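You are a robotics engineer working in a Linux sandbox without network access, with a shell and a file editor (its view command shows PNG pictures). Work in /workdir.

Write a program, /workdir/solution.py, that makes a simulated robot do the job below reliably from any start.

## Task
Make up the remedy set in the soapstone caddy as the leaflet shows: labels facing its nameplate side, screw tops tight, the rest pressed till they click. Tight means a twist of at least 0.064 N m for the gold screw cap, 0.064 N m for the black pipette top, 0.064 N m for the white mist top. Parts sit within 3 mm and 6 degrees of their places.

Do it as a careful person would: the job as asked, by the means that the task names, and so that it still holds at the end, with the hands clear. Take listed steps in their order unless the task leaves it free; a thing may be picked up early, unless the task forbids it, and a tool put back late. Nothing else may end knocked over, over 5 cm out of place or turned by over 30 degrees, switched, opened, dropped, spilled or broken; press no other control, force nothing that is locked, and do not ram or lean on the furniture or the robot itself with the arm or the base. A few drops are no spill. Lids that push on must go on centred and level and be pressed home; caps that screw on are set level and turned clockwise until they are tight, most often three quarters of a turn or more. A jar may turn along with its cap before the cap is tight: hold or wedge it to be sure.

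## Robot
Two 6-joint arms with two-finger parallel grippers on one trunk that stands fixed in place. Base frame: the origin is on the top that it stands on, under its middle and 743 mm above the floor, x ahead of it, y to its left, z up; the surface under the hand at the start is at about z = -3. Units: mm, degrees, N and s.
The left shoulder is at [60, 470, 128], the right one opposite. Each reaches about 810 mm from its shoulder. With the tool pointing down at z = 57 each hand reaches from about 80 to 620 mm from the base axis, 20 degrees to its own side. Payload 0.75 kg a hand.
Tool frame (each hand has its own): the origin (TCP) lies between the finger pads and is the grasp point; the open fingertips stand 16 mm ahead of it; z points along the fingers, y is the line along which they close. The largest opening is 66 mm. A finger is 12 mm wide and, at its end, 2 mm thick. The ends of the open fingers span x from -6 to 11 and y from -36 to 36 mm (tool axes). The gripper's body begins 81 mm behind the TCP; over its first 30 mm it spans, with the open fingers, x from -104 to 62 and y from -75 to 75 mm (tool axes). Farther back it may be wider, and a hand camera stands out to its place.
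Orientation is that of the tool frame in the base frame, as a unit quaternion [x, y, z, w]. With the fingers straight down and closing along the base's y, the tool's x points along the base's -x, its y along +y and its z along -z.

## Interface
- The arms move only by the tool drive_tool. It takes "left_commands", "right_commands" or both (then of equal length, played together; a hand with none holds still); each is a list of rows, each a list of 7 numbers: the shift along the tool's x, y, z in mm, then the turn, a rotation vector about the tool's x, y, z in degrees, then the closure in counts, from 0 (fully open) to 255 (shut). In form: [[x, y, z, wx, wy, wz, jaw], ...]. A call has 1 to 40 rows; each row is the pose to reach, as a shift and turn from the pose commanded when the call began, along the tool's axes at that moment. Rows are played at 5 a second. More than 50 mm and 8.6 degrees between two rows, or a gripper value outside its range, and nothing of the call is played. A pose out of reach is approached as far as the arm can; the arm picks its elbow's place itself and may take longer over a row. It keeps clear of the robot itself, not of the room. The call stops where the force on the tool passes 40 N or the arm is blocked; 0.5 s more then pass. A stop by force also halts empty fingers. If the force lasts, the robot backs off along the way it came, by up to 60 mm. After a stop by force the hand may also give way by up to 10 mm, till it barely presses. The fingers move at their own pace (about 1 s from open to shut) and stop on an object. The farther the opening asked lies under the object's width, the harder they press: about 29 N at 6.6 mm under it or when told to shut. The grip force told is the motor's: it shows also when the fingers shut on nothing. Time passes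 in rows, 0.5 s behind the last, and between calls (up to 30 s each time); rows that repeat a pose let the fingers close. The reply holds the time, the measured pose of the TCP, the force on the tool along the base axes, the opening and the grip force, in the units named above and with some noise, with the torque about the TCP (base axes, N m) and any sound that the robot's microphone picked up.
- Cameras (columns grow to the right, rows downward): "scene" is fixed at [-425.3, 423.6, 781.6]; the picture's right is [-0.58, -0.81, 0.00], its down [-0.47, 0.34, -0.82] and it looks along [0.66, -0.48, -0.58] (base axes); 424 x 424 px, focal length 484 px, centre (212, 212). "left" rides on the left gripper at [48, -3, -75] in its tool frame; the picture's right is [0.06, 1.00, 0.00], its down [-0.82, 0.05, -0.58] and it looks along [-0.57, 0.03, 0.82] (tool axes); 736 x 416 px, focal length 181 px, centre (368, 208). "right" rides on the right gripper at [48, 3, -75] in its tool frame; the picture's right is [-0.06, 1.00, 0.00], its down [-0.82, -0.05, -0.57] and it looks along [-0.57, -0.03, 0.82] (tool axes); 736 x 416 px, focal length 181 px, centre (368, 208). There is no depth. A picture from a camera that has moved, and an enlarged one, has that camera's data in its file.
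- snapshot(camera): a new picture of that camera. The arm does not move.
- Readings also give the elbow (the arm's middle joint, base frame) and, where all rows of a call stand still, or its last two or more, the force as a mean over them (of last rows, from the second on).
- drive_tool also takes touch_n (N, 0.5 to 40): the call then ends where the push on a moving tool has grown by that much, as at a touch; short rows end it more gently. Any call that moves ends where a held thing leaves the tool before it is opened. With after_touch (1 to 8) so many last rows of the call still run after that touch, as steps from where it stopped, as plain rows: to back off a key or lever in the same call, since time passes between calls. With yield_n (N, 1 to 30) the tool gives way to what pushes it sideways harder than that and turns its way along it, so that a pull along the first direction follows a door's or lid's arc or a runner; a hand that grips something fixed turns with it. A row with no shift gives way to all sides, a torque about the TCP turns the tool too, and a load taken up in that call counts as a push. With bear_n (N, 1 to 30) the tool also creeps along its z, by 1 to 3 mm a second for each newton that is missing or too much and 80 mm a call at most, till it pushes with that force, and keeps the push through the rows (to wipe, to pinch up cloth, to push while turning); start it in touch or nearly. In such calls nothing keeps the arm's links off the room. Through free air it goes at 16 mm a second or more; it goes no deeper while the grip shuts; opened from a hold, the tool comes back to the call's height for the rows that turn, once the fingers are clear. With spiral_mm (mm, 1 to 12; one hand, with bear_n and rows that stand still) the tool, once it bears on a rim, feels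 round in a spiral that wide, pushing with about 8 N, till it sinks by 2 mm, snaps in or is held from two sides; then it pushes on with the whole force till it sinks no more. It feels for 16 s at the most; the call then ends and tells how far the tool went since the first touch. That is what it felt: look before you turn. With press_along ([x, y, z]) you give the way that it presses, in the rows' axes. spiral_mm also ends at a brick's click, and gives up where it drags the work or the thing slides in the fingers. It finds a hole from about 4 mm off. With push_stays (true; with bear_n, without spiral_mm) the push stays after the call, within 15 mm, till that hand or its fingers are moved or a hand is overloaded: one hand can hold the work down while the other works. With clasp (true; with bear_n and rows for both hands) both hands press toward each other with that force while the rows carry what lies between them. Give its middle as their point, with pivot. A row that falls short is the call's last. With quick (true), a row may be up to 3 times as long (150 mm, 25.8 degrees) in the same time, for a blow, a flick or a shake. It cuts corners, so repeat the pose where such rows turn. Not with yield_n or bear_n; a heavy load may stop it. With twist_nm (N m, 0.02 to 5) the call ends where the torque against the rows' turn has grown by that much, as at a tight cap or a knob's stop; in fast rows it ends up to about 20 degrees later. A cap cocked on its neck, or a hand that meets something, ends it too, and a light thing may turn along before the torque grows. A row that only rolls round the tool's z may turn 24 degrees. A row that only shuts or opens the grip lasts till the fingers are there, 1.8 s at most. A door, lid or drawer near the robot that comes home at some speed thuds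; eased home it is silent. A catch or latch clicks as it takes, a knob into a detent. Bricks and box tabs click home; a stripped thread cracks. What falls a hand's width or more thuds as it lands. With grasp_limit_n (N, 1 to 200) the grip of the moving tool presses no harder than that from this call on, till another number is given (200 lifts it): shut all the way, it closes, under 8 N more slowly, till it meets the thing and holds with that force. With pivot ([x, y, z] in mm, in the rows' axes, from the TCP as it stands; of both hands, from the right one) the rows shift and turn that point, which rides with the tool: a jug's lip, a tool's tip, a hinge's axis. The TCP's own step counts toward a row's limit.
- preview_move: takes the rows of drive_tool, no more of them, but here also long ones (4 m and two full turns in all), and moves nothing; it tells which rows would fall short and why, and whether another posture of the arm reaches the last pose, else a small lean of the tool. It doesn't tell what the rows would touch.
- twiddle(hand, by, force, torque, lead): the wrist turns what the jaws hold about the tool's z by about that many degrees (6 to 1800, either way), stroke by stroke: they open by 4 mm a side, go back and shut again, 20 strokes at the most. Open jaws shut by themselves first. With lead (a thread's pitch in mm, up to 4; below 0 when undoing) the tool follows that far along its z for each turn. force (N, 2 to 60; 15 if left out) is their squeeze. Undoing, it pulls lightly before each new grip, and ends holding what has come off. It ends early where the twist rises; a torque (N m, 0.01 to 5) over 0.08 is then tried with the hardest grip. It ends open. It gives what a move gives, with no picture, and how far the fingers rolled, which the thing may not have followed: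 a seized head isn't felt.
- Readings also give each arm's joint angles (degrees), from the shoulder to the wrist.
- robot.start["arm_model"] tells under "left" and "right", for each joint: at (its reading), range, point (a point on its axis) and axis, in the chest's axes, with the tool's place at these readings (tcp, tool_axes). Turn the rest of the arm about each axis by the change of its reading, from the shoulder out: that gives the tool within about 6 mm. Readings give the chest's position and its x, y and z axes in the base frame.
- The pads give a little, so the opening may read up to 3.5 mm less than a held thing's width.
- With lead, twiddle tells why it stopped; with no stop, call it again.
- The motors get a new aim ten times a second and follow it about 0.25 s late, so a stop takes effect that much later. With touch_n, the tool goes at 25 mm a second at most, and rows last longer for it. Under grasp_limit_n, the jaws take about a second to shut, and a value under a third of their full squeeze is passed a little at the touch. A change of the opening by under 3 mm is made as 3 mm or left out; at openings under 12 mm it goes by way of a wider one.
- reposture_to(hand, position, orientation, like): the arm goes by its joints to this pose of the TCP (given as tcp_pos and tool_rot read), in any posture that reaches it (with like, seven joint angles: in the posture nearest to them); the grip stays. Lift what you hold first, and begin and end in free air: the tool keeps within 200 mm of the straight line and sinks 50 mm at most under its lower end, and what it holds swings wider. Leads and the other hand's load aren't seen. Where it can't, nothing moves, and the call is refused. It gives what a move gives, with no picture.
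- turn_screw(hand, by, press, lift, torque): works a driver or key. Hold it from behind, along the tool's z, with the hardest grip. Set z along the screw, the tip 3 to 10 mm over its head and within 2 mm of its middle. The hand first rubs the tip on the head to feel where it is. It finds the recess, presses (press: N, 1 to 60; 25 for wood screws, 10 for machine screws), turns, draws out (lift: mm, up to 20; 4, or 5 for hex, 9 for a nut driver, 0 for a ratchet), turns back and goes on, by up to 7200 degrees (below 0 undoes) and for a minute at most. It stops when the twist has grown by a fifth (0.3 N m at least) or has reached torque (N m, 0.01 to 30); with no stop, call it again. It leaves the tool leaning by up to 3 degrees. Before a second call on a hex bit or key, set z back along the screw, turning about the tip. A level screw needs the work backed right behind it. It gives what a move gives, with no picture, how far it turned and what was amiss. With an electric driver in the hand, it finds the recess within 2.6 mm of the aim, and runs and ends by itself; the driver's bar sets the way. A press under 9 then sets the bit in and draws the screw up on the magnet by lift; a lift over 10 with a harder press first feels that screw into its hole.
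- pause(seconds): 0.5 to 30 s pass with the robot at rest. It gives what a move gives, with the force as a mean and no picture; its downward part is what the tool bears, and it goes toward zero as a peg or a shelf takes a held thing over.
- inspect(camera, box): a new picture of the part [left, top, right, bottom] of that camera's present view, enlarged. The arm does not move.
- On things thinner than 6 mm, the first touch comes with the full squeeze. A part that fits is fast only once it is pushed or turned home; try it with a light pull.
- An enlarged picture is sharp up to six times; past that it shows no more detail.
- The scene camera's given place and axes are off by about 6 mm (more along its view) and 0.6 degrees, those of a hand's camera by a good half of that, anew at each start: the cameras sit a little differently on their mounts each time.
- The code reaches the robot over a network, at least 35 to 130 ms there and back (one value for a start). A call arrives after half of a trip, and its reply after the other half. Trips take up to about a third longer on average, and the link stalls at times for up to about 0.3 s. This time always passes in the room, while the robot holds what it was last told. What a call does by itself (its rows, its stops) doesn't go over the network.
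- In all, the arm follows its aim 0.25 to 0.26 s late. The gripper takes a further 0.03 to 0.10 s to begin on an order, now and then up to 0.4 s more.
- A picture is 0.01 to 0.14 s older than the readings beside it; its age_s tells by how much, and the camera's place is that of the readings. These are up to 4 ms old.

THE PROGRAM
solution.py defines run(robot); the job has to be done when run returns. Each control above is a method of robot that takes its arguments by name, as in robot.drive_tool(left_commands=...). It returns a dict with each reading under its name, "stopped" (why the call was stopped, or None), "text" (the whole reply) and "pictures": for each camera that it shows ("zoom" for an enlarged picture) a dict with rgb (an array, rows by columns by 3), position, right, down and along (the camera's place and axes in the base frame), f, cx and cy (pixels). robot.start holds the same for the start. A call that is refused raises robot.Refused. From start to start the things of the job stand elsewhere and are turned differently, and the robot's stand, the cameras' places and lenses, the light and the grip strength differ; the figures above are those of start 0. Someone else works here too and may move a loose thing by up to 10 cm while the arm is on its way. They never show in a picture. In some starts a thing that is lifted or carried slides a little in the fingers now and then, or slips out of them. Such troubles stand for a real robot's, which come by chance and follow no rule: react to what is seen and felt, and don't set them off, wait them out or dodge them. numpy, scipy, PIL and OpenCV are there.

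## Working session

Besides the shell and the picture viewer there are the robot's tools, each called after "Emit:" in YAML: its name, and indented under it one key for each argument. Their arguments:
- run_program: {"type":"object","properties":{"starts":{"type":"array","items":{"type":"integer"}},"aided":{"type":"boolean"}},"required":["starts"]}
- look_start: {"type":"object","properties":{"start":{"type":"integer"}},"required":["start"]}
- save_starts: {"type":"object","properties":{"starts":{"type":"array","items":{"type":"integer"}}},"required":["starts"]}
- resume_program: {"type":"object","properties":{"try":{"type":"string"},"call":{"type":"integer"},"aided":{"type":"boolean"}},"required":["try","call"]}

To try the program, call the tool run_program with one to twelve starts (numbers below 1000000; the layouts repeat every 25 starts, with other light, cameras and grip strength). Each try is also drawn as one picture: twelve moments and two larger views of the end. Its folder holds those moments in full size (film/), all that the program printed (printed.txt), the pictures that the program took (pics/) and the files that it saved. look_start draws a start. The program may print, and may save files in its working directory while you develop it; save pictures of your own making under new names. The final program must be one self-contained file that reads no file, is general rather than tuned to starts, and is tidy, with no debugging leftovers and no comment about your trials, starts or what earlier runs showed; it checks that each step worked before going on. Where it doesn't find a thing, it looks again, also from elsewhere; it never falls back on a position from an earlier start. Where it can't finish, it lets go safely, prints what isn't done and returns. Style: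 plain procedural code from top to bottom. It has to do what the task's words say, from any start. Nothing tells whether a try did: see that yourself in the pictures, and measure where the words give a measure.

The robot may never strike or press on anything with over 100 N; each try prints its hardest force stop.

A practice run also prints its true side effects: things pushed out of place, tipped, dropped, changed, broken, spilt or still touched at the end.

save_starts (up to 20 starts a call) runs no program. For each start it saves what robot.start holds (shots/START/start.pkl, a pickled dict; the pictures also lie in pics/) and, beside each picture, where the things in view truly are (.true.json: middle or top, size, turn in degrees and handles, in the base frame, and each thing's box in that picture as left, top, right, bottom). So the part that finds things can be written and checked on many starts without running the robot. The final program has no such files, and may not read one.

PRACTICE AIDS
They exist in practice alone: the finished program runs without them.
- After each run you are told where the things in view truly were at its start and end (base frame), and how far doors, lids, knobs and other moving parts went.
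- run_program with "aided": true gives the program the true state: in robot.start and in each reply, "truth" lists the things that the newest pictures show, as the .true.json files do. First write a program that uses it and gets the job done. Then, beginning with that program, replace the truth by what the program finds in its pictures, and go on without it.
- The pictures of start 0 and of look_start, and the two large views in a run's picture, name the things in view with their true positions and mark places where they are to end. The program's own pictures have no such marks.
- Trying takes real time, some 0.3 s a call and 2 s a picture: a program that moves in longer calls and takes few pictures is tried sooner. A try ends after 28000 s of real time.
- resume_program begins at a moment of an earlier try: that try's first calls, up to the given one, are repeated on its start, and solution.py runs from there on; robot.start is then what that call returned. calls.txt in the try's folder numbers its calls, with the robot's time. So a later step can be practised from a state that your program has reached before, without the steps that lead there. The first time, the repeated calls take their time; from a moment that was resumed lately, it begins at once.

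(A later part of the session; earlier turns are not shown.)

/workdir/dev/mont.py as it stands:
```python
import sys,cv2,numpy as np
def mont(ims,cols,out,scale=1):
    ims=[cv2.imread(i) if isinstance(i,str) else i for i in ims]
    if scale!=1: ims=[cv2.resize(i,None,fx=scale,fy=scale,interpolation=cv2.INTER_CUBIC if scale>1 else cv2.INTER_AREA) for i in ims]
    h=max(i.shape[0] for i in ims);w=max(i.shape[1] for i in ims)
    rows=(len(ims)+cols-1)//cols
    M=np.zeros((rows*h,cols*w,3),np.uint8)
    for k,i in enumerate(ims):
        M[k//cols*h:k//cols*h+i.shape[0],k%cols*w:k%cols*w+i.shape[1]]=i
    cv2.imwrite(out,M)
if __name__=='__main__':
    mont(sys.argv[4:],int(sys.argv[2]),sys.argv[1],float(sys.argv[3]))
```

Emit:
run_program:
  starts: [616,627,638,654,660,669,683,697,712,724]

```text
start 616: the program ran to its end; ended at 1578 s after 1137 calls; force stops 0; side effects: none; picture: runs/053_start616/film.png
truly, at the start (base frame, mm): soapstone caddy middle [304.0, -47.0, 9.0], turned -92.0 degrees; blue square bottle middle [339.0, 289.0, 34.0], turned -90.0 degrees; green square bottle middle [392.0, 368.0, 26.0], turned 110.0 degrees; red square bottle middle [425.0, 195.0, 7.0], turned -105.0 degrees; open balm tin middle [258.0, 220.0, 12.0], turned -90.0 degrees; roller ball insert middle [388.0, -209.0, 0.0], turned -83.0 degrees; gold screw cap middle [162.0, -92.0, 5.0], turned 142.0 degrees; black pipette top middle [292.0, -268.0, 13.0], turned 128.0 degrees; white mist top middle [338.0, -341.0, 51.0], turned -90.0 degrees; red dust cap middle [78.0, -137.0, 5.0], turned -77.0 degrees; orange tin lid middle [425.0, -463.0, -2.0], turned -9.0 degrees; bottle board middle [298.0, 219.0, -4.0], turned -90.0 degrees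; leaflet middle [523.0, -85.0, 125.0], turned -91.0 degrees; cap holder middle [296.0, -341.0, 23.0], turned -90.0 degrees; purple cloth middle [525.0, 344.0, 10.0], its own corners [[554.0, 384.0, -5.0], [594.0, 261.0, -7.0], [513.0, 368.0, 33.0], [483.0, 444.0, -7.0]], 27% lying open; yellow t-shirt middle [298.0, 485.0, 27.0], its own corners (two of the hem, then the upper outer ends) [[237.0, 482.0, -6.0], [294.0, 488.0, -6.0], [331.0, 391.0, -7.0], [255.0, 555.0, -7.0]], the middle of its top edge [381.0, 470.0, -6.0], 19% lying open
truly, at the end (base frame, mm): soapstone caddy middle [304.0, -47.0, 9.0], turned -92.0 degrees; blue square bottle middle [307.0, 49.0, 37.0], turned -94.0 degrees; green square bottle middle [305.0, -11.0, 37.0], turned -94.0 degrees; red square bottle middle [302.0, -71.0, 37.0], turned -94.0 degrees; open balm tin middle [300.0, -140.0, 32.0], turned -17.0 degrees; roller ball insert middle [307.0, 49.0, 74.0], turned 140.0 degrees; gold screw cap middle [307.0, 49.0, 73.0], turned -111.0 degrees; black pipette top middle [305.0, -11.0, 56.0], turned -3.0 degrees; white mist top middle [302.0, -71.0, 53.0], turned 4.0 degrees; red dust cap middle [302.0, -71.0, 87.0], turned 145.0 degrees; orange tin lid middle [300.0, -140.0, 42.0], turned 4.0 degrees; yellow t-shirt middle [298.0, 485.0, 27.0], its own corners (two of the hem, then the upper outer ends) [[237.0, 482.0, -6.0], [294.0, 488.0, -6.0], [331.0, 391.0, -7.0], [255.0, 555.0, -7.0]], the middle of its top edge [381.0, 470.0, -6.0], 19% lying open; cap holder middle [296.0, -341.0, 23.0], turned -90.0 degrees; bottle board middle [298.0, 219.0, -4.0], turned -90.0 degrees; purple cloth middle [525.0, 344.0, 10.0], its own corners [[554.0, 384.0, -5.0], [594.0, 261.0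, -7.0], [513.0, 368.0, 33.0], [483.0, 444.0, -7.0]], 27% lying open
The remedy set is made up.

start 627: the program ran to its end; ended at 1971 s after 1401 calls; force stops 0; side effects: none; picture: runs/053_start627/film.png
truly, at the start (base frame, mm): soapstone caddy middle [299.0, -76.0, 12.0], turned -71.0 degrees; blue square bottle middle [350.0, 281.0, 36.0], turned -91.0 degrees; green square bottle middle [312.0, 127.0, 36.0], turned -105.0 degrees; red square bottle middle [269.0, 271.0, 36.0], turned 57.0 degrees; open balm tin middle [268.0, 213.0, 15.0], turned -91.0 degrees; roller ball insert middle [164.0, -346.0, 2.0], turned -104.0 degrees; gold screw cap middle [271.0, -262.0, 15.0], turned -161.0 degrees; black pipette top middle [244.0, -511.0, 11.0], turned -129.0 degrees; white mist top middle [313.0, -352.0, 54.0], turned -94.0 degrees; red dust cap middle [497.0, -345.0, 8.0], turned 61.0 degrees; orange tin lid middle [64.0, -172.0, 1.0], turned -31.0 degrees; leaflet middle [529.0, -45.0, 127.0], turned -97.0 degrees; bottle board middle [308.0, 212.0, -1.0], turned -91.0 degrees; cap holder middle [271.0, -349.0, 26.0], turned -94.0 degrees; purple cloth middle [540.0, 321.0, 13.0], its own corners [[572.0, 358.0, -3.0], [604.0, 234.0, -5.0], [530.0, 346.0, 35.0], [505.0, 423.0, -5.0]], 27% lying open
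truly, at the end (base frame, mm): soapstone caddy middle [299.0, -76.0, 12.0], turned -71.0 degrees; blue square bottle middle [268.0, 15.0, 39.0], turned -74.0 degrees; green square bottle middle [287.0, -42.0, 39.0], turned -74.0 degrees; red square bottle middle [307.0, -99.0, 39.0], turned -72.0 degrees; open balm tin middle [328.0, -164.0, 35.0], turned -10.0 degrees; gold screw cap middle [268.0, 15.0, 76.0], turned 0.0 degrees; black pipette top middle [287.0, -42.0, 58.0], turned 2.0 degrees; white mist top middle [307.0, -99.0, 55.0], turned -136.0 degrees; red dust cap middle [307.0, -99.0, 89.0], turned 128.0 degrees; orange tin lid middle [328.0, -164.0, 44.0], turned -166.0 degrees; yellow t-shirt middle [322.0, 475.0, 29.0], its own corners (two of the hem, then the upper outer ends) [[261.0, 476.0, -4.0], [319.0, 478.0, -4.0], [350.0, 380.0, -4.0], [283.0, 548.0, -4.0]], the middle of its top edge [404.0, 455.0, -4.0], 19% lying open; cap holder middle [271.0, -349.0, 26.0], turned -94.0 degrees; bottle board middle [308.0, 212.0, -1.0], turned -91.0 degrees; purple cloth middle [540.0, 321.0, 13.0], its own corners [[572.0, 358.0, -3.0], [604.0, 234.0, -5.0], [530.0, 346.0, 35.0], [505.0, 423.0, -5.0]], 27% lying open
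With the dust cap: the dust cap does not go into its place
The remedy set is made up.

start 638: the program ran to its end; ended at 1662 s after 1215 calls; force stops 0; side effects: none; picture: runs/053_start638/film.png
truly, at the start (base frame, mm): soapstone caddy middle [345.0, -132.0, 15.0], turned -92.0 degrees; blue square bottle middle [403.0, 255.0, 40.0], turned -92.0 degrees; green square bottle middle [370.0, 36.0, 13.0], turned -151.0 degrees; red square bottle middle [432.0, 88.0, 40.0], turned 14.0 degrees; open balm tin middle [321.0, 188.0, 18.0], turned -92.0 degrees; roller ball insert middle [239.0, -542.0, 6.0], turned 49.0 degrees; gold screw cap middle [290.0, -539.0, 10.0], turned 109.0 degrees; black pipette top middle [247.0, -144.0, 11.0], turned 56.0 degrees; white mist top middle [360.0, -391.0, 57.0], turned -93.0 degrees; red dust cap middle [431.0, -442.0, 11.0], turned -48.0 degrees; orange tin lid middle [132.0, -190.0, 4.0], turned -127.0 degrees; bottle board middle [361.0, 187.0, 2.0], turned -92.0 degrees; cap holder middle [318.0, -388.0, 29.0], turned -93.0 degrees; leaflet middle [589.0, -146.0, 131.0], turned -104.0 degrees
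truly, at the end (base frame, mm): soapstone caddy middle [345.0, -133.0, 15.0], turned -92.0 degrees; blue square bottle middle [349.0, -37.0, 43.0], turned -95.0 degrees; green square bottle middle [347.0, -97.0, 43.0], turned -94.0 degrees; red square bottle middle [344.0, -157.0, 43.0], turned -93.0 degrees; open balm tin middle [342.0, -225.0, 38.0], turned 89.0 degrees; gold screw cap middle [349.0, -37.0, 79.0], turned -2.0 degrees; black pipette top middle [347.0, -97.0, 61.0], turned 14.0 degrees; white mist top middle [344.0, -157.0, 59.0], turned -24.0 degrees; red dust cap middle [344.0, -157.0, 93.0], turned 101.0 degrees; orange tin lid middle [342.0, -225.0, 47.0], turned 150.0 degrees; yellow t-shirt middle [363.0, 436.0, 33.0], its own corners (two of the hem, then the upper outer ends) [[302.0, 437.0, 0.0], [359.0, 439.0, 0.0], [391.0, 341.0, -1.0], [323.0, 508.0, -1.0]], the middle of its top edge [445.0, 417.0, 0.0], 19% lying open; cap holder middle [318.0, -389.0, 29.0], turned -93.0 degrees; bottle board middle [361.0, 187.0, 2.0], turned -92.0 degrees; purple cloth middle [582.0, 284.0, 16.0], its own corners [[614.0, 321.0, 1.0], [647.0, 197.0, -1.0], [571.0, 308.0, 38.0], [546.0, 386.0, -1.0]], 27% lying open
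The remedy set is made up.

start 654: the program ran to its end; ended at 1588 s after 1179 calls; force stops 0; side effects: none; picture: runs/053_start654/film.png
truly, at the start (base frame, mm): soapstone caddy middle [366.0, -80.0, 10.0], turned -82.0 degrees; blue square bottle middle [390.0, 295.0, 34.0], turned -79.0 degrees; green square bottle middle [420.0, 358.0, 26.0], turned -75.0 degrees; red square bottle middle [444.0, 72.0, 8.0], turned -77.0 degrees; open balm tin middle [324.0, 211.0, 13.0], turned -79.0 degrees; roller ball insert middle [259.0, -193.0, 1.0], turned 130.0 degrees; gold screw cap middle [153.0, -116.0, 5.0], turned 57.0 degrees; black pipette top middle [460.0, -486.0, 5.0], turned -141.0 degrees; white mist top middle [408.0, -345.0, 52.0], turned -87.0 degrees; red dust cap middle [255.0, -509.0, 6.0], turned 153.0 degrees; orange tin lid middle [250.0, -113.0, -1.0], turned 149.0 degrees; bottle board middle [364.0, 218.0, -3.0], turned -79.0 degrees; cap holder middle [366.0, -347.0, 24.0], turned -87.0 degrees; leaflet middle [614.0, -53.0, 126.0], turned -96.0 degrees; purple cloth middle [568.0, 338.0, 11.0], its own corners [[597.0, 378.0, -5.0], [640.0, 257.0, -6.0], [556.0, 362.0, 33.0], [524.0, 437.0, -7.0]], 27% lying open; yellow t-shirt middle [338.0, 473.0, 27.0], its own corners (two of the hem, then the upper outer ends) [[277.0, 469.0, -5.0], [334.0, 476.0, -6.0], [374.0, 380.0, -6.0], [293.0, 542.0, -6.0]], the middle of its top edge [421.0, 460.0, -6.0], 19% lying open
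truly, at the end (base frame, mm): soapstone caddy middle [366.0, -80.0, 10.0], turned -82.0 degrees; blue square bottle middle [353.0, 15.0, 37.0], turned -84.0 degrees; green square bottle middle [361.0, -44.0, 37.0], turned -84.0 degrees; red square bottle middle [369.0, -104.0, 37.0], turned -82.0 degrees; open balm tin middle [380.0, -171.0, 33.0], turned 67.0 degrees; roller ball insert middle [353.0, 15.0, 74.0], turned 172.0 degrees; gold screw cap middle [353.0, 15.0, 74.0], turned -29.0 degrees; black pipette top middle [361.0, -44.0, 56.0], turned -9.0 degrees; white mist top middle [369.0, -104.0, 54.0], turned 118.0 degrees; red dust cap middle [369.0, -104.0, 87.0], turned 146.0 degrees; orange tin lid middle [380.0, -171.0, 42.0], turned 5.0 degrees; yellow t-shirt middle [338.0, 473.0, 27.0], its own corners (two of the hem, then the upper outer ends) [[277.0, 469.0, -5.0], [334.0, 476.0, -6.0], [374.0, 380.0, -6.0], [293.0, 542.0, -6.0]], the middle of its top edge [421.0, 460.0, -6.0], 19% lying open; cap holder middle [366.0, -347.0, 24.0], turned -87.0 degrees; bottle board middle [364.0, 218.0, -3.0], turned -79.0 degrees; purple cloth middle [568.0, 338.0, 11.0], its own corners [[597.0, 378.0, -5.0], [640.0, 257.0, -6.0], [556.0, 362.0, 33.0], [524.0, 437.0, -7.0]], 27% lying open
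With the tin: stopped in row 6 (left hand): the held thing left the tool; the commanded pose is now the measured one
The remedy set is made up.

start 660: the program ran to its end; ended at 1478 s after 1086 calls; force stops 0; side effects: none; picture: runs/053_start660/film.png
truly, at the start (base frame, mm): soapstone caddy middle [301.0, -110.0, 10.0], turned -89.0 degrees; blue square bottle middle [348.0, 229.0, 35.0], turned -90.0 degrees; green square bottle middle [463.0, 112.0, 27.0], turned -160.0 degrees; red square bottle middle [431.0, -13.0, 27.0], turned 169.0 degrees; open balm tin middle [269.0, 158.0, 13.0], turned -90.0 degrees; roller ball insert middle [411.0, -271.0, 1.0], turned 24.0 degrees; gold screw cap middle [205.0, -144.0, 6.0], turned -65.0 degrees; black pipette top middle [427.0, -418.0, 6.0], turned 59.0 degrees; white mist top middle [355.0, -401.0, 52.0], turned -90.0 degrees; red dust cap middle [215.0, -251.0, 6.0], turned 133.0 degrees; orange tin lid middle [268.0, -571.0, -1.0], turned 88.0 degrees; cap holder middle [313.0, -402.0, 24.0], turned -90.0 degrees; bottle board middle [309.0, 158.0, -3.0], turned -90.0 degrees; leaflet middle [568.0, -150.0, 126.0], turned -90.0 degrees; purple cloth middle [534.0, 286.0, 11.0], its own corners [[563.0, 325.0, -4.0], [604.0, 203.0, -6.0], [522.0, 310.0, 34.0], [491.0, 385.0, -6.0]], 27% lying open
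truly, at the end (base frame, mm): soapstone caddy middle [301.0, -110.0, 10.0], turned -89.0 degrees; blue square bottle middle [300.0, -14.0, 38.0], turned -92.0 degrees; green square bottle middle [300.0, -75.0, 38.0], turned -90.0 degrees; red square bottle middle [301.0, -134.0, 38.0], turned -91.0 degrees; open balm tin middle [302.0, -203.0, 33.0], turned 4.0 degrees; roller ball insert middle [300.0, -14.0, 75.0], turned -161.0 degrees; gold screw cap middle [300.0, -14.0, 74.0], turned -3.0 degrees; black pipette top middle [300.0, -75.0, 57.0], turned 22.0 degrees; white mist top middle [301.0, -134.0, 54.0], turned 170.0 degrees; red dust cap middle [301.0, -134.0, 88.0], turned 139.0 degrees; orange tin lid middle [302.0, -203.0, 43.0], turned -124.0 degrees; yellow t-shirt middle [305.0, 423.0, 28.0], its own corners (two of the hem, then the upper outer ends) [[244.0, 420.0, -5.0], [302.0, 426.0, -5.0], [340.0, 330.0, -6.0], [261.0, 494.0, -6.0]], the middle of its top edge [389.0, 410.0, -5.0], 19% lying open; cap holder middle [312.0, -402.0, 24.0], turned -90.0 degrees; bottle board middle [309.0, 158.0, -3.0], turned -90.0 degrees; purple cloth middle [534.0, 286.0, 11.0], its own corners [[563.0, 325.0, -4.0], [604.0, 203.0, -6.0], [522.0, 310.0, 34.0], [491.0, 385.0, -6.0]], 27% lying open
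The remedy set is made up.

start 669: the program ran to its end; ended at 1669 s after 1252 calls; force stops 0; side effects: none; picture: runs/053_start669/film.png
truly, at the start (base frame, mm): soapstone caddy middle [273.0, -87.0, 10.0], turned -98.0 degrees; blue square bottle middle [350.0, 290.0, 35.0], turned -87.0 degrees; green square bottle middle [262.0, 317.0, 35.0], turned 130.0 degrees; red square bottle middle [390.0, 58.0, 27.0], turned -137.0 degrees; open balm tin middle [273.0, 217.0, 13.0], turned -87.0 degrees; roller ball insert middle [370.0, -158.0, 1.0], turned -62.0 degrees; gold screw cap middle [69.0, -248.0, 6.0], turned -66.0 degrees; black pipette top middle [315.0, -486.0, 10.0], turned -15.0 degrees; white mist top middle [326.0, -350.0, 52.0], turned -93.0 degrees; red dust cap middle [160.0, -375.0, 6.0], turned -110.0 degrees; orange tin lid middle [56.0, -339.0, -1.0], turned -110.0 degrees; leaflet middle [536.0, -108.0, 126.0], turned -91.0 degrees; bottle board middle [313.0, 219.0, -3.0], turned -87.0 degrees; cap holder middle [284.0, -348.0, 24.0], turned -93.0 degrees
truly, at the end (base frame, mm): soapstone caddy middle [273.0, -88.0, 10.0], turned -98.0 degrees; blue square bottle middle [287.0, 7.0, 38.0], turned -101.0 degrees; green square bottle middle [278.0, -52.0, 38.0], turned -101.0 degrees; red square bottle middle [269.0, -112.0, 38.0], turned -99.0 degrees; open balm tin middle [260.0, -178.0, 33.0], turned 166.0 degrees; roller ball insert middle [287.0, 7.0, 75.0], turned -179.0 degrees; gold screw cap middle [287.0, 7.0, 74.0], turned -25.0 degrees; black pipette top middle [278.0, -52.0, 57.0], turned 5.0 degrees; white mist top middle [269.0, -112.0, 54.0], turned -86.0 degrees; red dust cap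 middle [269.0, -112.0, 88.0], turned 37.0 degrees; orange tin lid middle [260.0, -178.0, 43.0], turned 126.0 degrees; yellow t-shirt middle [321.0, 477.0, 26.0], its own corners (two of the hem, then the upper outer ends) [[259.0, 477.0, -5.0], [317.0, 479.0, -5.0], [350.0, 382.0, -6.0], [280.0, 549.0, -6.0]], the middle of its top edge [403.0, 458.0, -5.0], 19% lying open; cap holder middle [284.0, -348.0, 24.0], turned -93.0 degrees; bottle board middle [313.0, 219.0, -3.0], turned -87.0 degrees; purple cloth middle [541.0, 326.0, 11.0], its own corners [[572.0, 365.0, -4.0], [607.0, 240.0, -6.0], [530.0, 351.0, 34.0], [504.0, 428.0, -6.0]], 27% lying open
With the lid: the lid has slid too far in the fingers
The remedy set is made up.

start 683: the program ran to its end; ended at 2065 s after 1437 calls; force stops 0; side effects: none; picture: runs/053_start683/film.png
truly, at the start (base frame, mm): soapstone caddy middle [362.0, -47.0, 8.0], turned -103.0 degrees; blue square bottle middle [341.0, 303.0, 32.0], turned -73.0 degrees; green square bottle middle [345.0, 148.0, 32.0], turned -14.0 degrees; red square bottle middle [433.0, 325.0, 6.0], turned 108.0 degrees; open balm tin middle [284.0, 213.0, 11.0], turned -73.0 degrees; roller ball insert middle [324.0, -416.0, 6.0], turned 117.0 degrees; gold screw cap middle [470.0, -194.0, 3.0], turned -115.0 degrees; black pipette top middle [209.0, -115.0, 7.0], turned 175.0 degrees; white mist top middle [420.0, -315.0, 50.0], turned -75.0 degrees; red dust cap middle [197.0, -276.0, 4.0], turned 137.0 degrees; orange tin lid middle [402.0, -431.0, 5.0], turned -25.0 degrees; leaflet middle [569.0, -29.0, 123.0], turned -84.0 degrees; bottle board middle [323.0, 224.0, -5.0], turned -73.0 degrees; cap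 holder middle [379.0, -326.0, 22.0], turned -75.0 degrees; purple cloth middle [515.0, 384.0, 8.0], its own corners [[541.0, 427.0, -7.0], [594.0, 310.0, -9.0], [492.0, 404.0, 34.0], [463.0, 479.0, -9.0]], 27% lying open
truly, at the end (base frame, mm): soapstone caddy middle [362.0, -47.0, 8.0], turned -103.0 degrees; blue square bottle middle [383.0, 46.0, 35.0], turned -105.0 degrees; green square bottle middle [370.0, -12.0, 35.0], turned -105.0 degrees; red square bottle middle [357.0, -71.0, 35.0], turned -104.0 degrees; open balm tin middle [342.0, -138.0, 31.0], turned 40.0 degrees; gold screw cap middle [383.0, 46.0, 72.0], turned -88.0 degrees; black pipette top middle [370.0, -12.0, 54.0], turned -30.0 degrees; white mist top middle [357.0, -71.0, 52.0], turned -78.0 degrees; red dust cap middle [357.0, -71.0, 85.0], turned 45.0 degrees; orange tin lid middle [342.0, -138.0, 40.0], turned 62.0 degrees; yellow t-shirt middle [274.0, 497.0, 25.0], its own corners (two of the hem, then the upper outer ends) [[213.0, 487.0, -8.0], [270.0, 499.0, -8.0], [318.0, 408.0, -8.0], [222.0, 562.0, -8.0]], the middle of its top edge [358.0, 492.0, -8.0], 19% lying open; cap holder middle [379.0, -326.0, 22.0], turned -75.0 degrees; bottle board middle [323.0, 224.0, -5.0], turned -73.0 degrees; purple cloth middle [514.0, 384.0, 9.0], its own corners [[540.0, 427.0, -7.0], [594.0, 309.0, -8.0], [488.0, 405.0, 32.0], [478.0, 501.0, -9.0]], 29% lying open
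With the blue bottle: stopped in row 6 (left hand): the held thing left the tool; the commanded pose is now the measured one
With the blue bottle: there was no room to grip it, so it has been pushed aside
With the blue bottle: there was no room to grip it, so it has been pushed aside
The remedy set is made up.

start 697: the program ran to its end; ended at 1656 s after 1160 calls; force stops 0; side effects: none; picture: runs/053_start697/film.png
truly, at the start (base frame, mm): soapstone caddy middle [302.0, -113.0, 8.0], turned -95.0 degrees; blue square bottle middle [379.0, 241.0, 32.0], turned -92.0 degrees; green square bottle middle [215.0, 259.0, 6.0], turned -175.0 degrees; red square bottle middle [400.0, -176.0, 24.0], turned 42.0 degrees; open balm tin middle [297.0, 173.0, 11.0], turned -92.0 degrees; roller ball insert middle [389.0, -384.0, -2.0], turned -121.0 degrees; gold screw cap middle [400.0, -336.0, 3.0], turned -157.0 degrees; black pipette top middle [364.0, -260.0, 3.0], turned 134.0 degrees; white mist top middle [318.0, -396.0, 50.0], turned -95.0 degrees; red dust cap middle [452.0, -448.0, 4.0], turned -136.0 degrees; orange tin lid middle [171.0, -167.0, -3.0], turned 32.0 degrees; bottle board middle [337.0, 172.0, -5.0], turned -92.0 degrees; leaflet middle [579.0, -140.0, 123.0], turned -101.0 degrees; cap holder middle [277.0, -392.0, 22.0], turned -95.0 degrees; purple cloth middle [564.0, 270.0, 9.0], its own corners [[597.0, 307.0, -7.0], [626.0, 181.0, -9.0], [555.0, 295.0, 31.0], [532.0, 373.0, -9.0]], 27% lying open; yellow t-shirt middle [351.0, 430.0, 25.0], its own corners (two of the hem, then the upper outer ends) [[290.0, 433.0, -8.0], [347.0, 433.0, -8.0], [376.0, 334.0, -8.0], [314.0, 504.0, -8.0]], the middle of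 its top edge [432.0, 408.0, -8.0], 19% lying open
truly, at the end (base frame, mm): soapstone caddy middle [302.0, -113.0, 8.0], turned -95.0 degrees; blue square bottle middle [311.0, -17.0, 35.0], turned -97.0 degrees; green square bottle middle [305.0, -77.0, 35.0], turned -98.0 degrees; red square bottle middle [300.0, -136.0, 35.0], turned -96.0 degrees; open balm tin middle [294.0, -204.0, 31.0], turned 68.0 degrees; roller ball insert middle [311.0, -17.0, 72.0], turned 178.0 degrees; gold screw cap middle [311.0, -17.0, 72.0], turned -101.0 degrees; black pipette top middle [305.0, -77.0, 54.0], turned -7.0 degrees; white mist top middle [300.0, -136.0, 51.0], turned -91.0 degrees; red dust cap middle [300.0, -136.0, 85.0], turned -172.0 degrees; orange tin lid middle [294.0, -204.0, 40.0], turned -154.0 degrees; yellow t-shirt middle [351.0, 431.0, 22.0], its own corners (two of the hem, then the upper outer ends) [[290.0, 433.0, -8.0], [347.0, 433.0, -8.0], [376.0, 334.0, -8.0], [314.0, 504.0, -8.0]], the middle of its top edge [433.0, 407.0, -8.0], 19% lying open; cap holder middle [276.0, -391.0, 22.0], turned -95.0 degrees; bottle board middle [337.0, 172.0, -5.0], turned -92.0 degrees; purple cloth middle [564.0, 270.0, 9.0], its own corners [[597.0, 307.0, -7.0], [626.0, 181.0, -9.0], [555.0, 295.0, 31.0], [532.0, 373.0, -9.0]], 27% lying open
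The remedy set is made up.

start 712: the program ran to its end; ended at 1499 s after 1121 calls; force stops 0; side effects: none; picture: runs/053_start712/film.png
truly, at the start (base frame, mm): soapstone caddy middle [286.0, -95.0, 12.0], turned -106.0 degrees; blue square bottle middle [351.0, 263.0, 37.0], turned -91.0 degrees; green square bottle middle [424.0, 157.0, 29.0], turned 134.0 degrees; red square bottle middle [398.0, 53.0, 29.0], turned 163.0 degrees; open balm tin middle [269.0, 195.0, 15.0], turned -91.0 degrees; roller ball insert middle [190.0, -360.0, 3.0], turned 39.0 degrees; gold screw cap middle [292.0, -431.0, 15.0], turned 138.0 degrees; black pipette top middle [420.0, -442.0, 8.0], turned 142.0 degrees; white mist top middle [341.0, -357.0, 54.0], turned -91.0 degrees; red dust cap middle [328.0, -559.0, 8.0], turned -65.0 degrees; orange tin lid middle [401.0, -504.0, 1.0], turned -174.0 degrees; cap holder middle [299.0, -356.0, 26.0], turned -91.0 degrees; bottle board middle [309.0, 194.0, -1.0], turned -91.0 degrees; leaflet middle [563.0, -112.0, 128.0], turned -96.0 degrees
truly, at the end (base frame, mm): soapstone caddy middle [286.0, -95.0, 12.0], turned -106.0 degrees; blue square bottle middle [313.0, -3.0, 40.0], turned -109.0 degrees; green square bottle middle [297.0, -61.0, 40.0], turned -108.0 degrees; red square bottle middle [280.0, -118.0, 40.0], turned -108.0 degrees; open balm tin middle [261.0, -184.0, 35.0], turned -154.0 degrees; roller ball insert middle [313.0, -3.0, 76.0], turned 166.0 degrees; gold screw cap middle [313.0, -3.0, 76.0], turned -4.0 degrees; black pipette top middle [297.0, -61.0, 58.0], turned -3.0 degrees; white mist top middle [280.0, -118.0, 56.0], turned 75.0 degrees; red dust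 cap middle [280.0, -118.0, 89.0], turned 12.0 degrees; orange tin lid middle [261.0, -184.0, 44.0], turned -152.0 degrees; yellow t-shirt middle [314.0, 459.0, 30.0], its own corners (two of the hem, then the upper outer ends) [[253.0, 458.0, -3.0], [310.0, 462.0, -4.0], [345.0, 365.0, -4.0], [272.0, 531.0, -4.0]], the middle of its top edge [397.0, 443.0, -3.0], 19% lying open; cap holder middle [299.0, -356.0, 26.0], turned -91.0 degrees; bottle board middle [309.0, 194.0, -1.0], turned -91.0 degrees; purple cloth middle [538.0, 315.0, 13.0], its own corners [[568.0, 354.0, -3.0], [606.0, 230.0, -4.0], [527.0, 339.0, 35.0], [498.0, 415.0, -4.0]], 27% lying open
The remedy set is made up.

start 724: the program ran to its end; ended at 1553 s after 1094 calls; force stops 0; side effects: none; picture: runs/053_start724/film.png
truly, at the start (base frame, mm): soapstone caddy middle [300.0, -11.0, 14.0], turned -88.0 degrees; blue square bottle middle [320.0, 318.0, 39.0], turned -88.0 degrees; green square bottle middle [320.0, 188.0, 39.0], turned 7.0 degrees; red square bottle middle [388.0, 281.0, 33.0], turned -157.0 degrees; open balm tin middle [243.0, 245.0, 17.0], turned -88.0 degrees; roller ball insert middle [403.0, -240.0, 5.0], turned -1.0 degrees; gold screw cap middle [142.0, -193.0, 9.0], turned -31.0 degrees; black pipette top middle [293.0, -456.0, 10.0], turned 34.0 degrees; white mist top middle [348.0, -311.0, 56.0], turned -88.0 degrees; red dust cap middle [507.0, -244.0, 10.0], turned -103.0 degrees; orange tin lid middle [159.0, -61.0, 3.0], turned 24.0 degrees; leaflet middle [506.0, 12.0, 130.0], turned -88.0 degrees; bottle board middle [283.0, 247.0, 1.0], turned -88.0 degrees; cap holder middle [306.0, -313.0, 28.0], turned -88.0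 degrees; purple cloth middle [504.0, 381.0, 15.0], its own corners [[532.0, 422.0, 0.0], [577.0, 301.0, -2.0], [491.0, 405.0, 38.0], [458.0, 479.0, -2.0]], 27% lying open
truly, at the end (base frame, mm): soapstone caddy middle [300.0, -11.0, 14.0], turned -88.0 degrees; blue square bottle middle [297.0, 85.0, 42.0], turned -91.0 degrees; green square bottle middle [299.0, 25.0, 42.0], turned -90.0 degrees; red square bottle middle [300.0, -35.0, 42.0], turned -90.0 degrees; open balm tin middle [303.0, -103.0, 37.0], turned -14.0 degrees; roller ball insert middle [297.0, 85.0, 79.0], turned 156.0 degrees; gold screw cap middle [297.0, 85.0, 78.0], turned 104.0 degrees; black pipette top middle [299.0, 25.0, 61.0], turned -76.0 degrees; white mist top middle [300.0, -35.0, 58.0], turned 137.0 degrees; red dust cap middle [300.0, -35.0, 92.0], turned -161.0 degrees; orange tin lid middle [303.0, -103.0, 46.0], turned -89.0 degrees; yellow t-shirt middle [271.0, 512.0, 32.0], its own corners (two of the hem, then the upper outer ends) [[210.0, 507.0, -1.0], [267.0, 514.0, -1.0], [309.0, 420.0, -2.0], [225.0, 580.0, -2.0]], the middle of its top edge [355.0, 501.0, -1.0], 19% lying open; cap holder middle [306.0, -313.0, 28.0], turned -88.0 degrees; bottle board middle [283.0, 247.0, 1.0], turned -88.0 degrees; purple cloth middle [504.0, 381.0, 15.0], its own corners [[532.0, 422.0, 0.0], [577.0, 301.0, -2.0], [491.0, 405.0, 38.0], [458.0, 479.0, -2.0]], 27% lying open
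The remedy set is made up.
```

```bash
cd /workdir; cmp solution.py /tmp/sol_045.py && cmp solution.py runs/053_start724/solution.py && echo "solution.py is the tested file"; grep -n "open(\|pickle\|sys\.\|truth" solution.py; cat runs/045_*/printed.txt runs/046_*/printed.txt runs/053_*/printed.txt | sed 's/^With the [a-z ]*: //; s/row [0-9]*//g; s/the \(blue bottle\|green bottle\|red bottle\|tin\|roller\|gold cap\|pipette\|mist top\|dust cap\|lid\)/X/' | cut -c1-70 | sort | uniq -c | sort -rn; cd runs; python3 - <<'E'
import glob,sys
sys.path.insert(0,'/workdir/dev')
from mont import mont
ims=[sorted(glob.glob(d+'/pics/*_zoom.png'),key=lambda f:int(f.split('/')[-1].split('_')[0]))[-2] for d in sorted(glob.glob('053_start*'))]
mont(ims,3,'/workdir/v/end053.png',.6)
E
```

```text
solution.py is the tested file
     33 The remedy set is made up.
     17 there is no room to reach X
      6 stopped in  (left hand): the held thing left the tool; the commanded p
      5 X is no longer where it was
      2 there was no room to grip it, so it has been pushed aside
      2 something is in the right hand's way
      2 X has slid too far in the fingers
      1 X does not go into its place
      1 Not done: roller, gold cap
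      1  (: the arm would meet the robot's body; short by 3.0 mm and 0.0 degre
```

View /workdir/runs/053_start683/film.png

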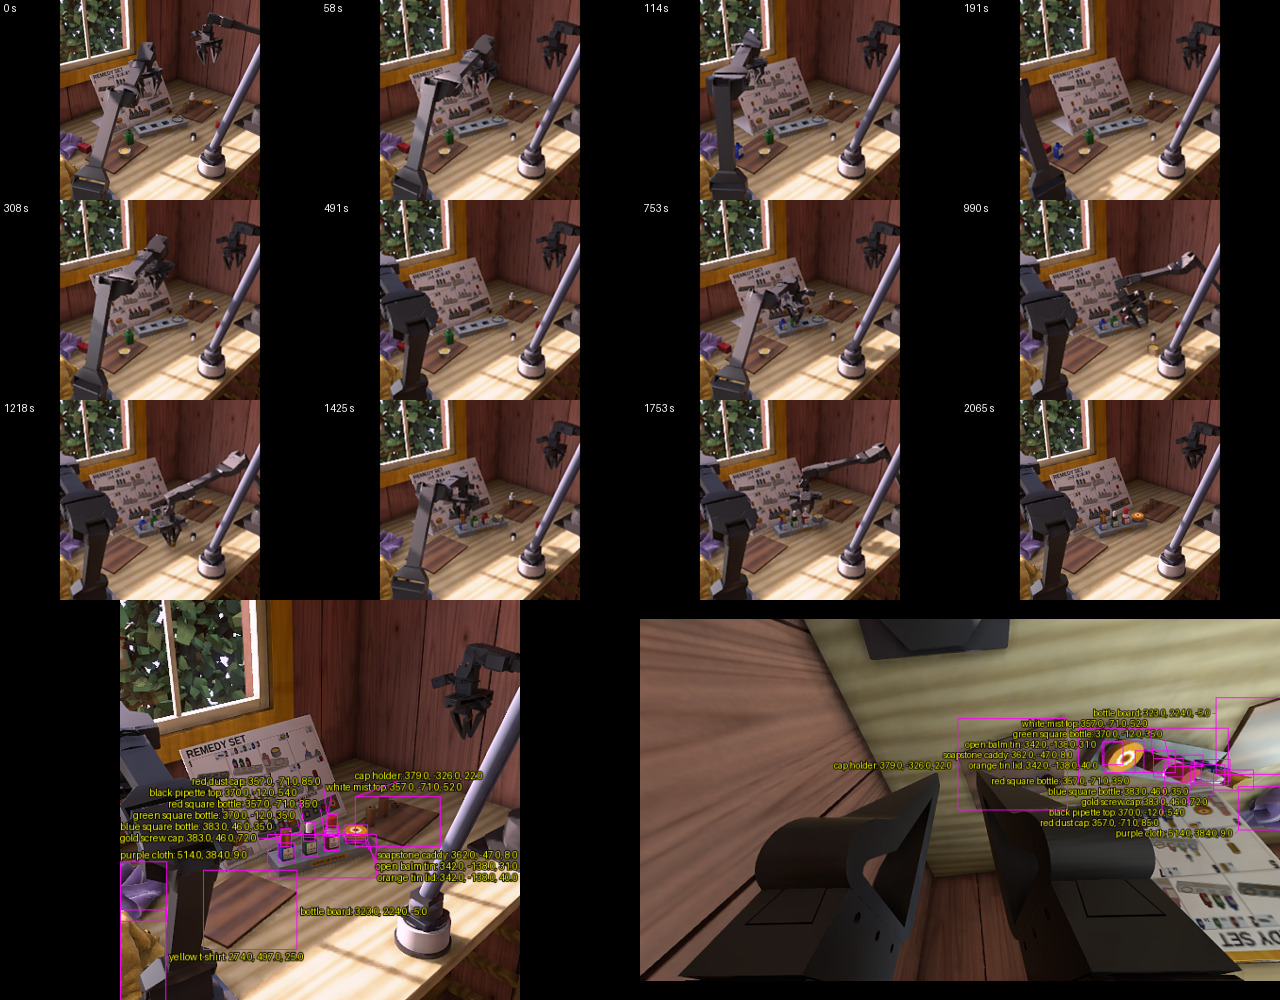

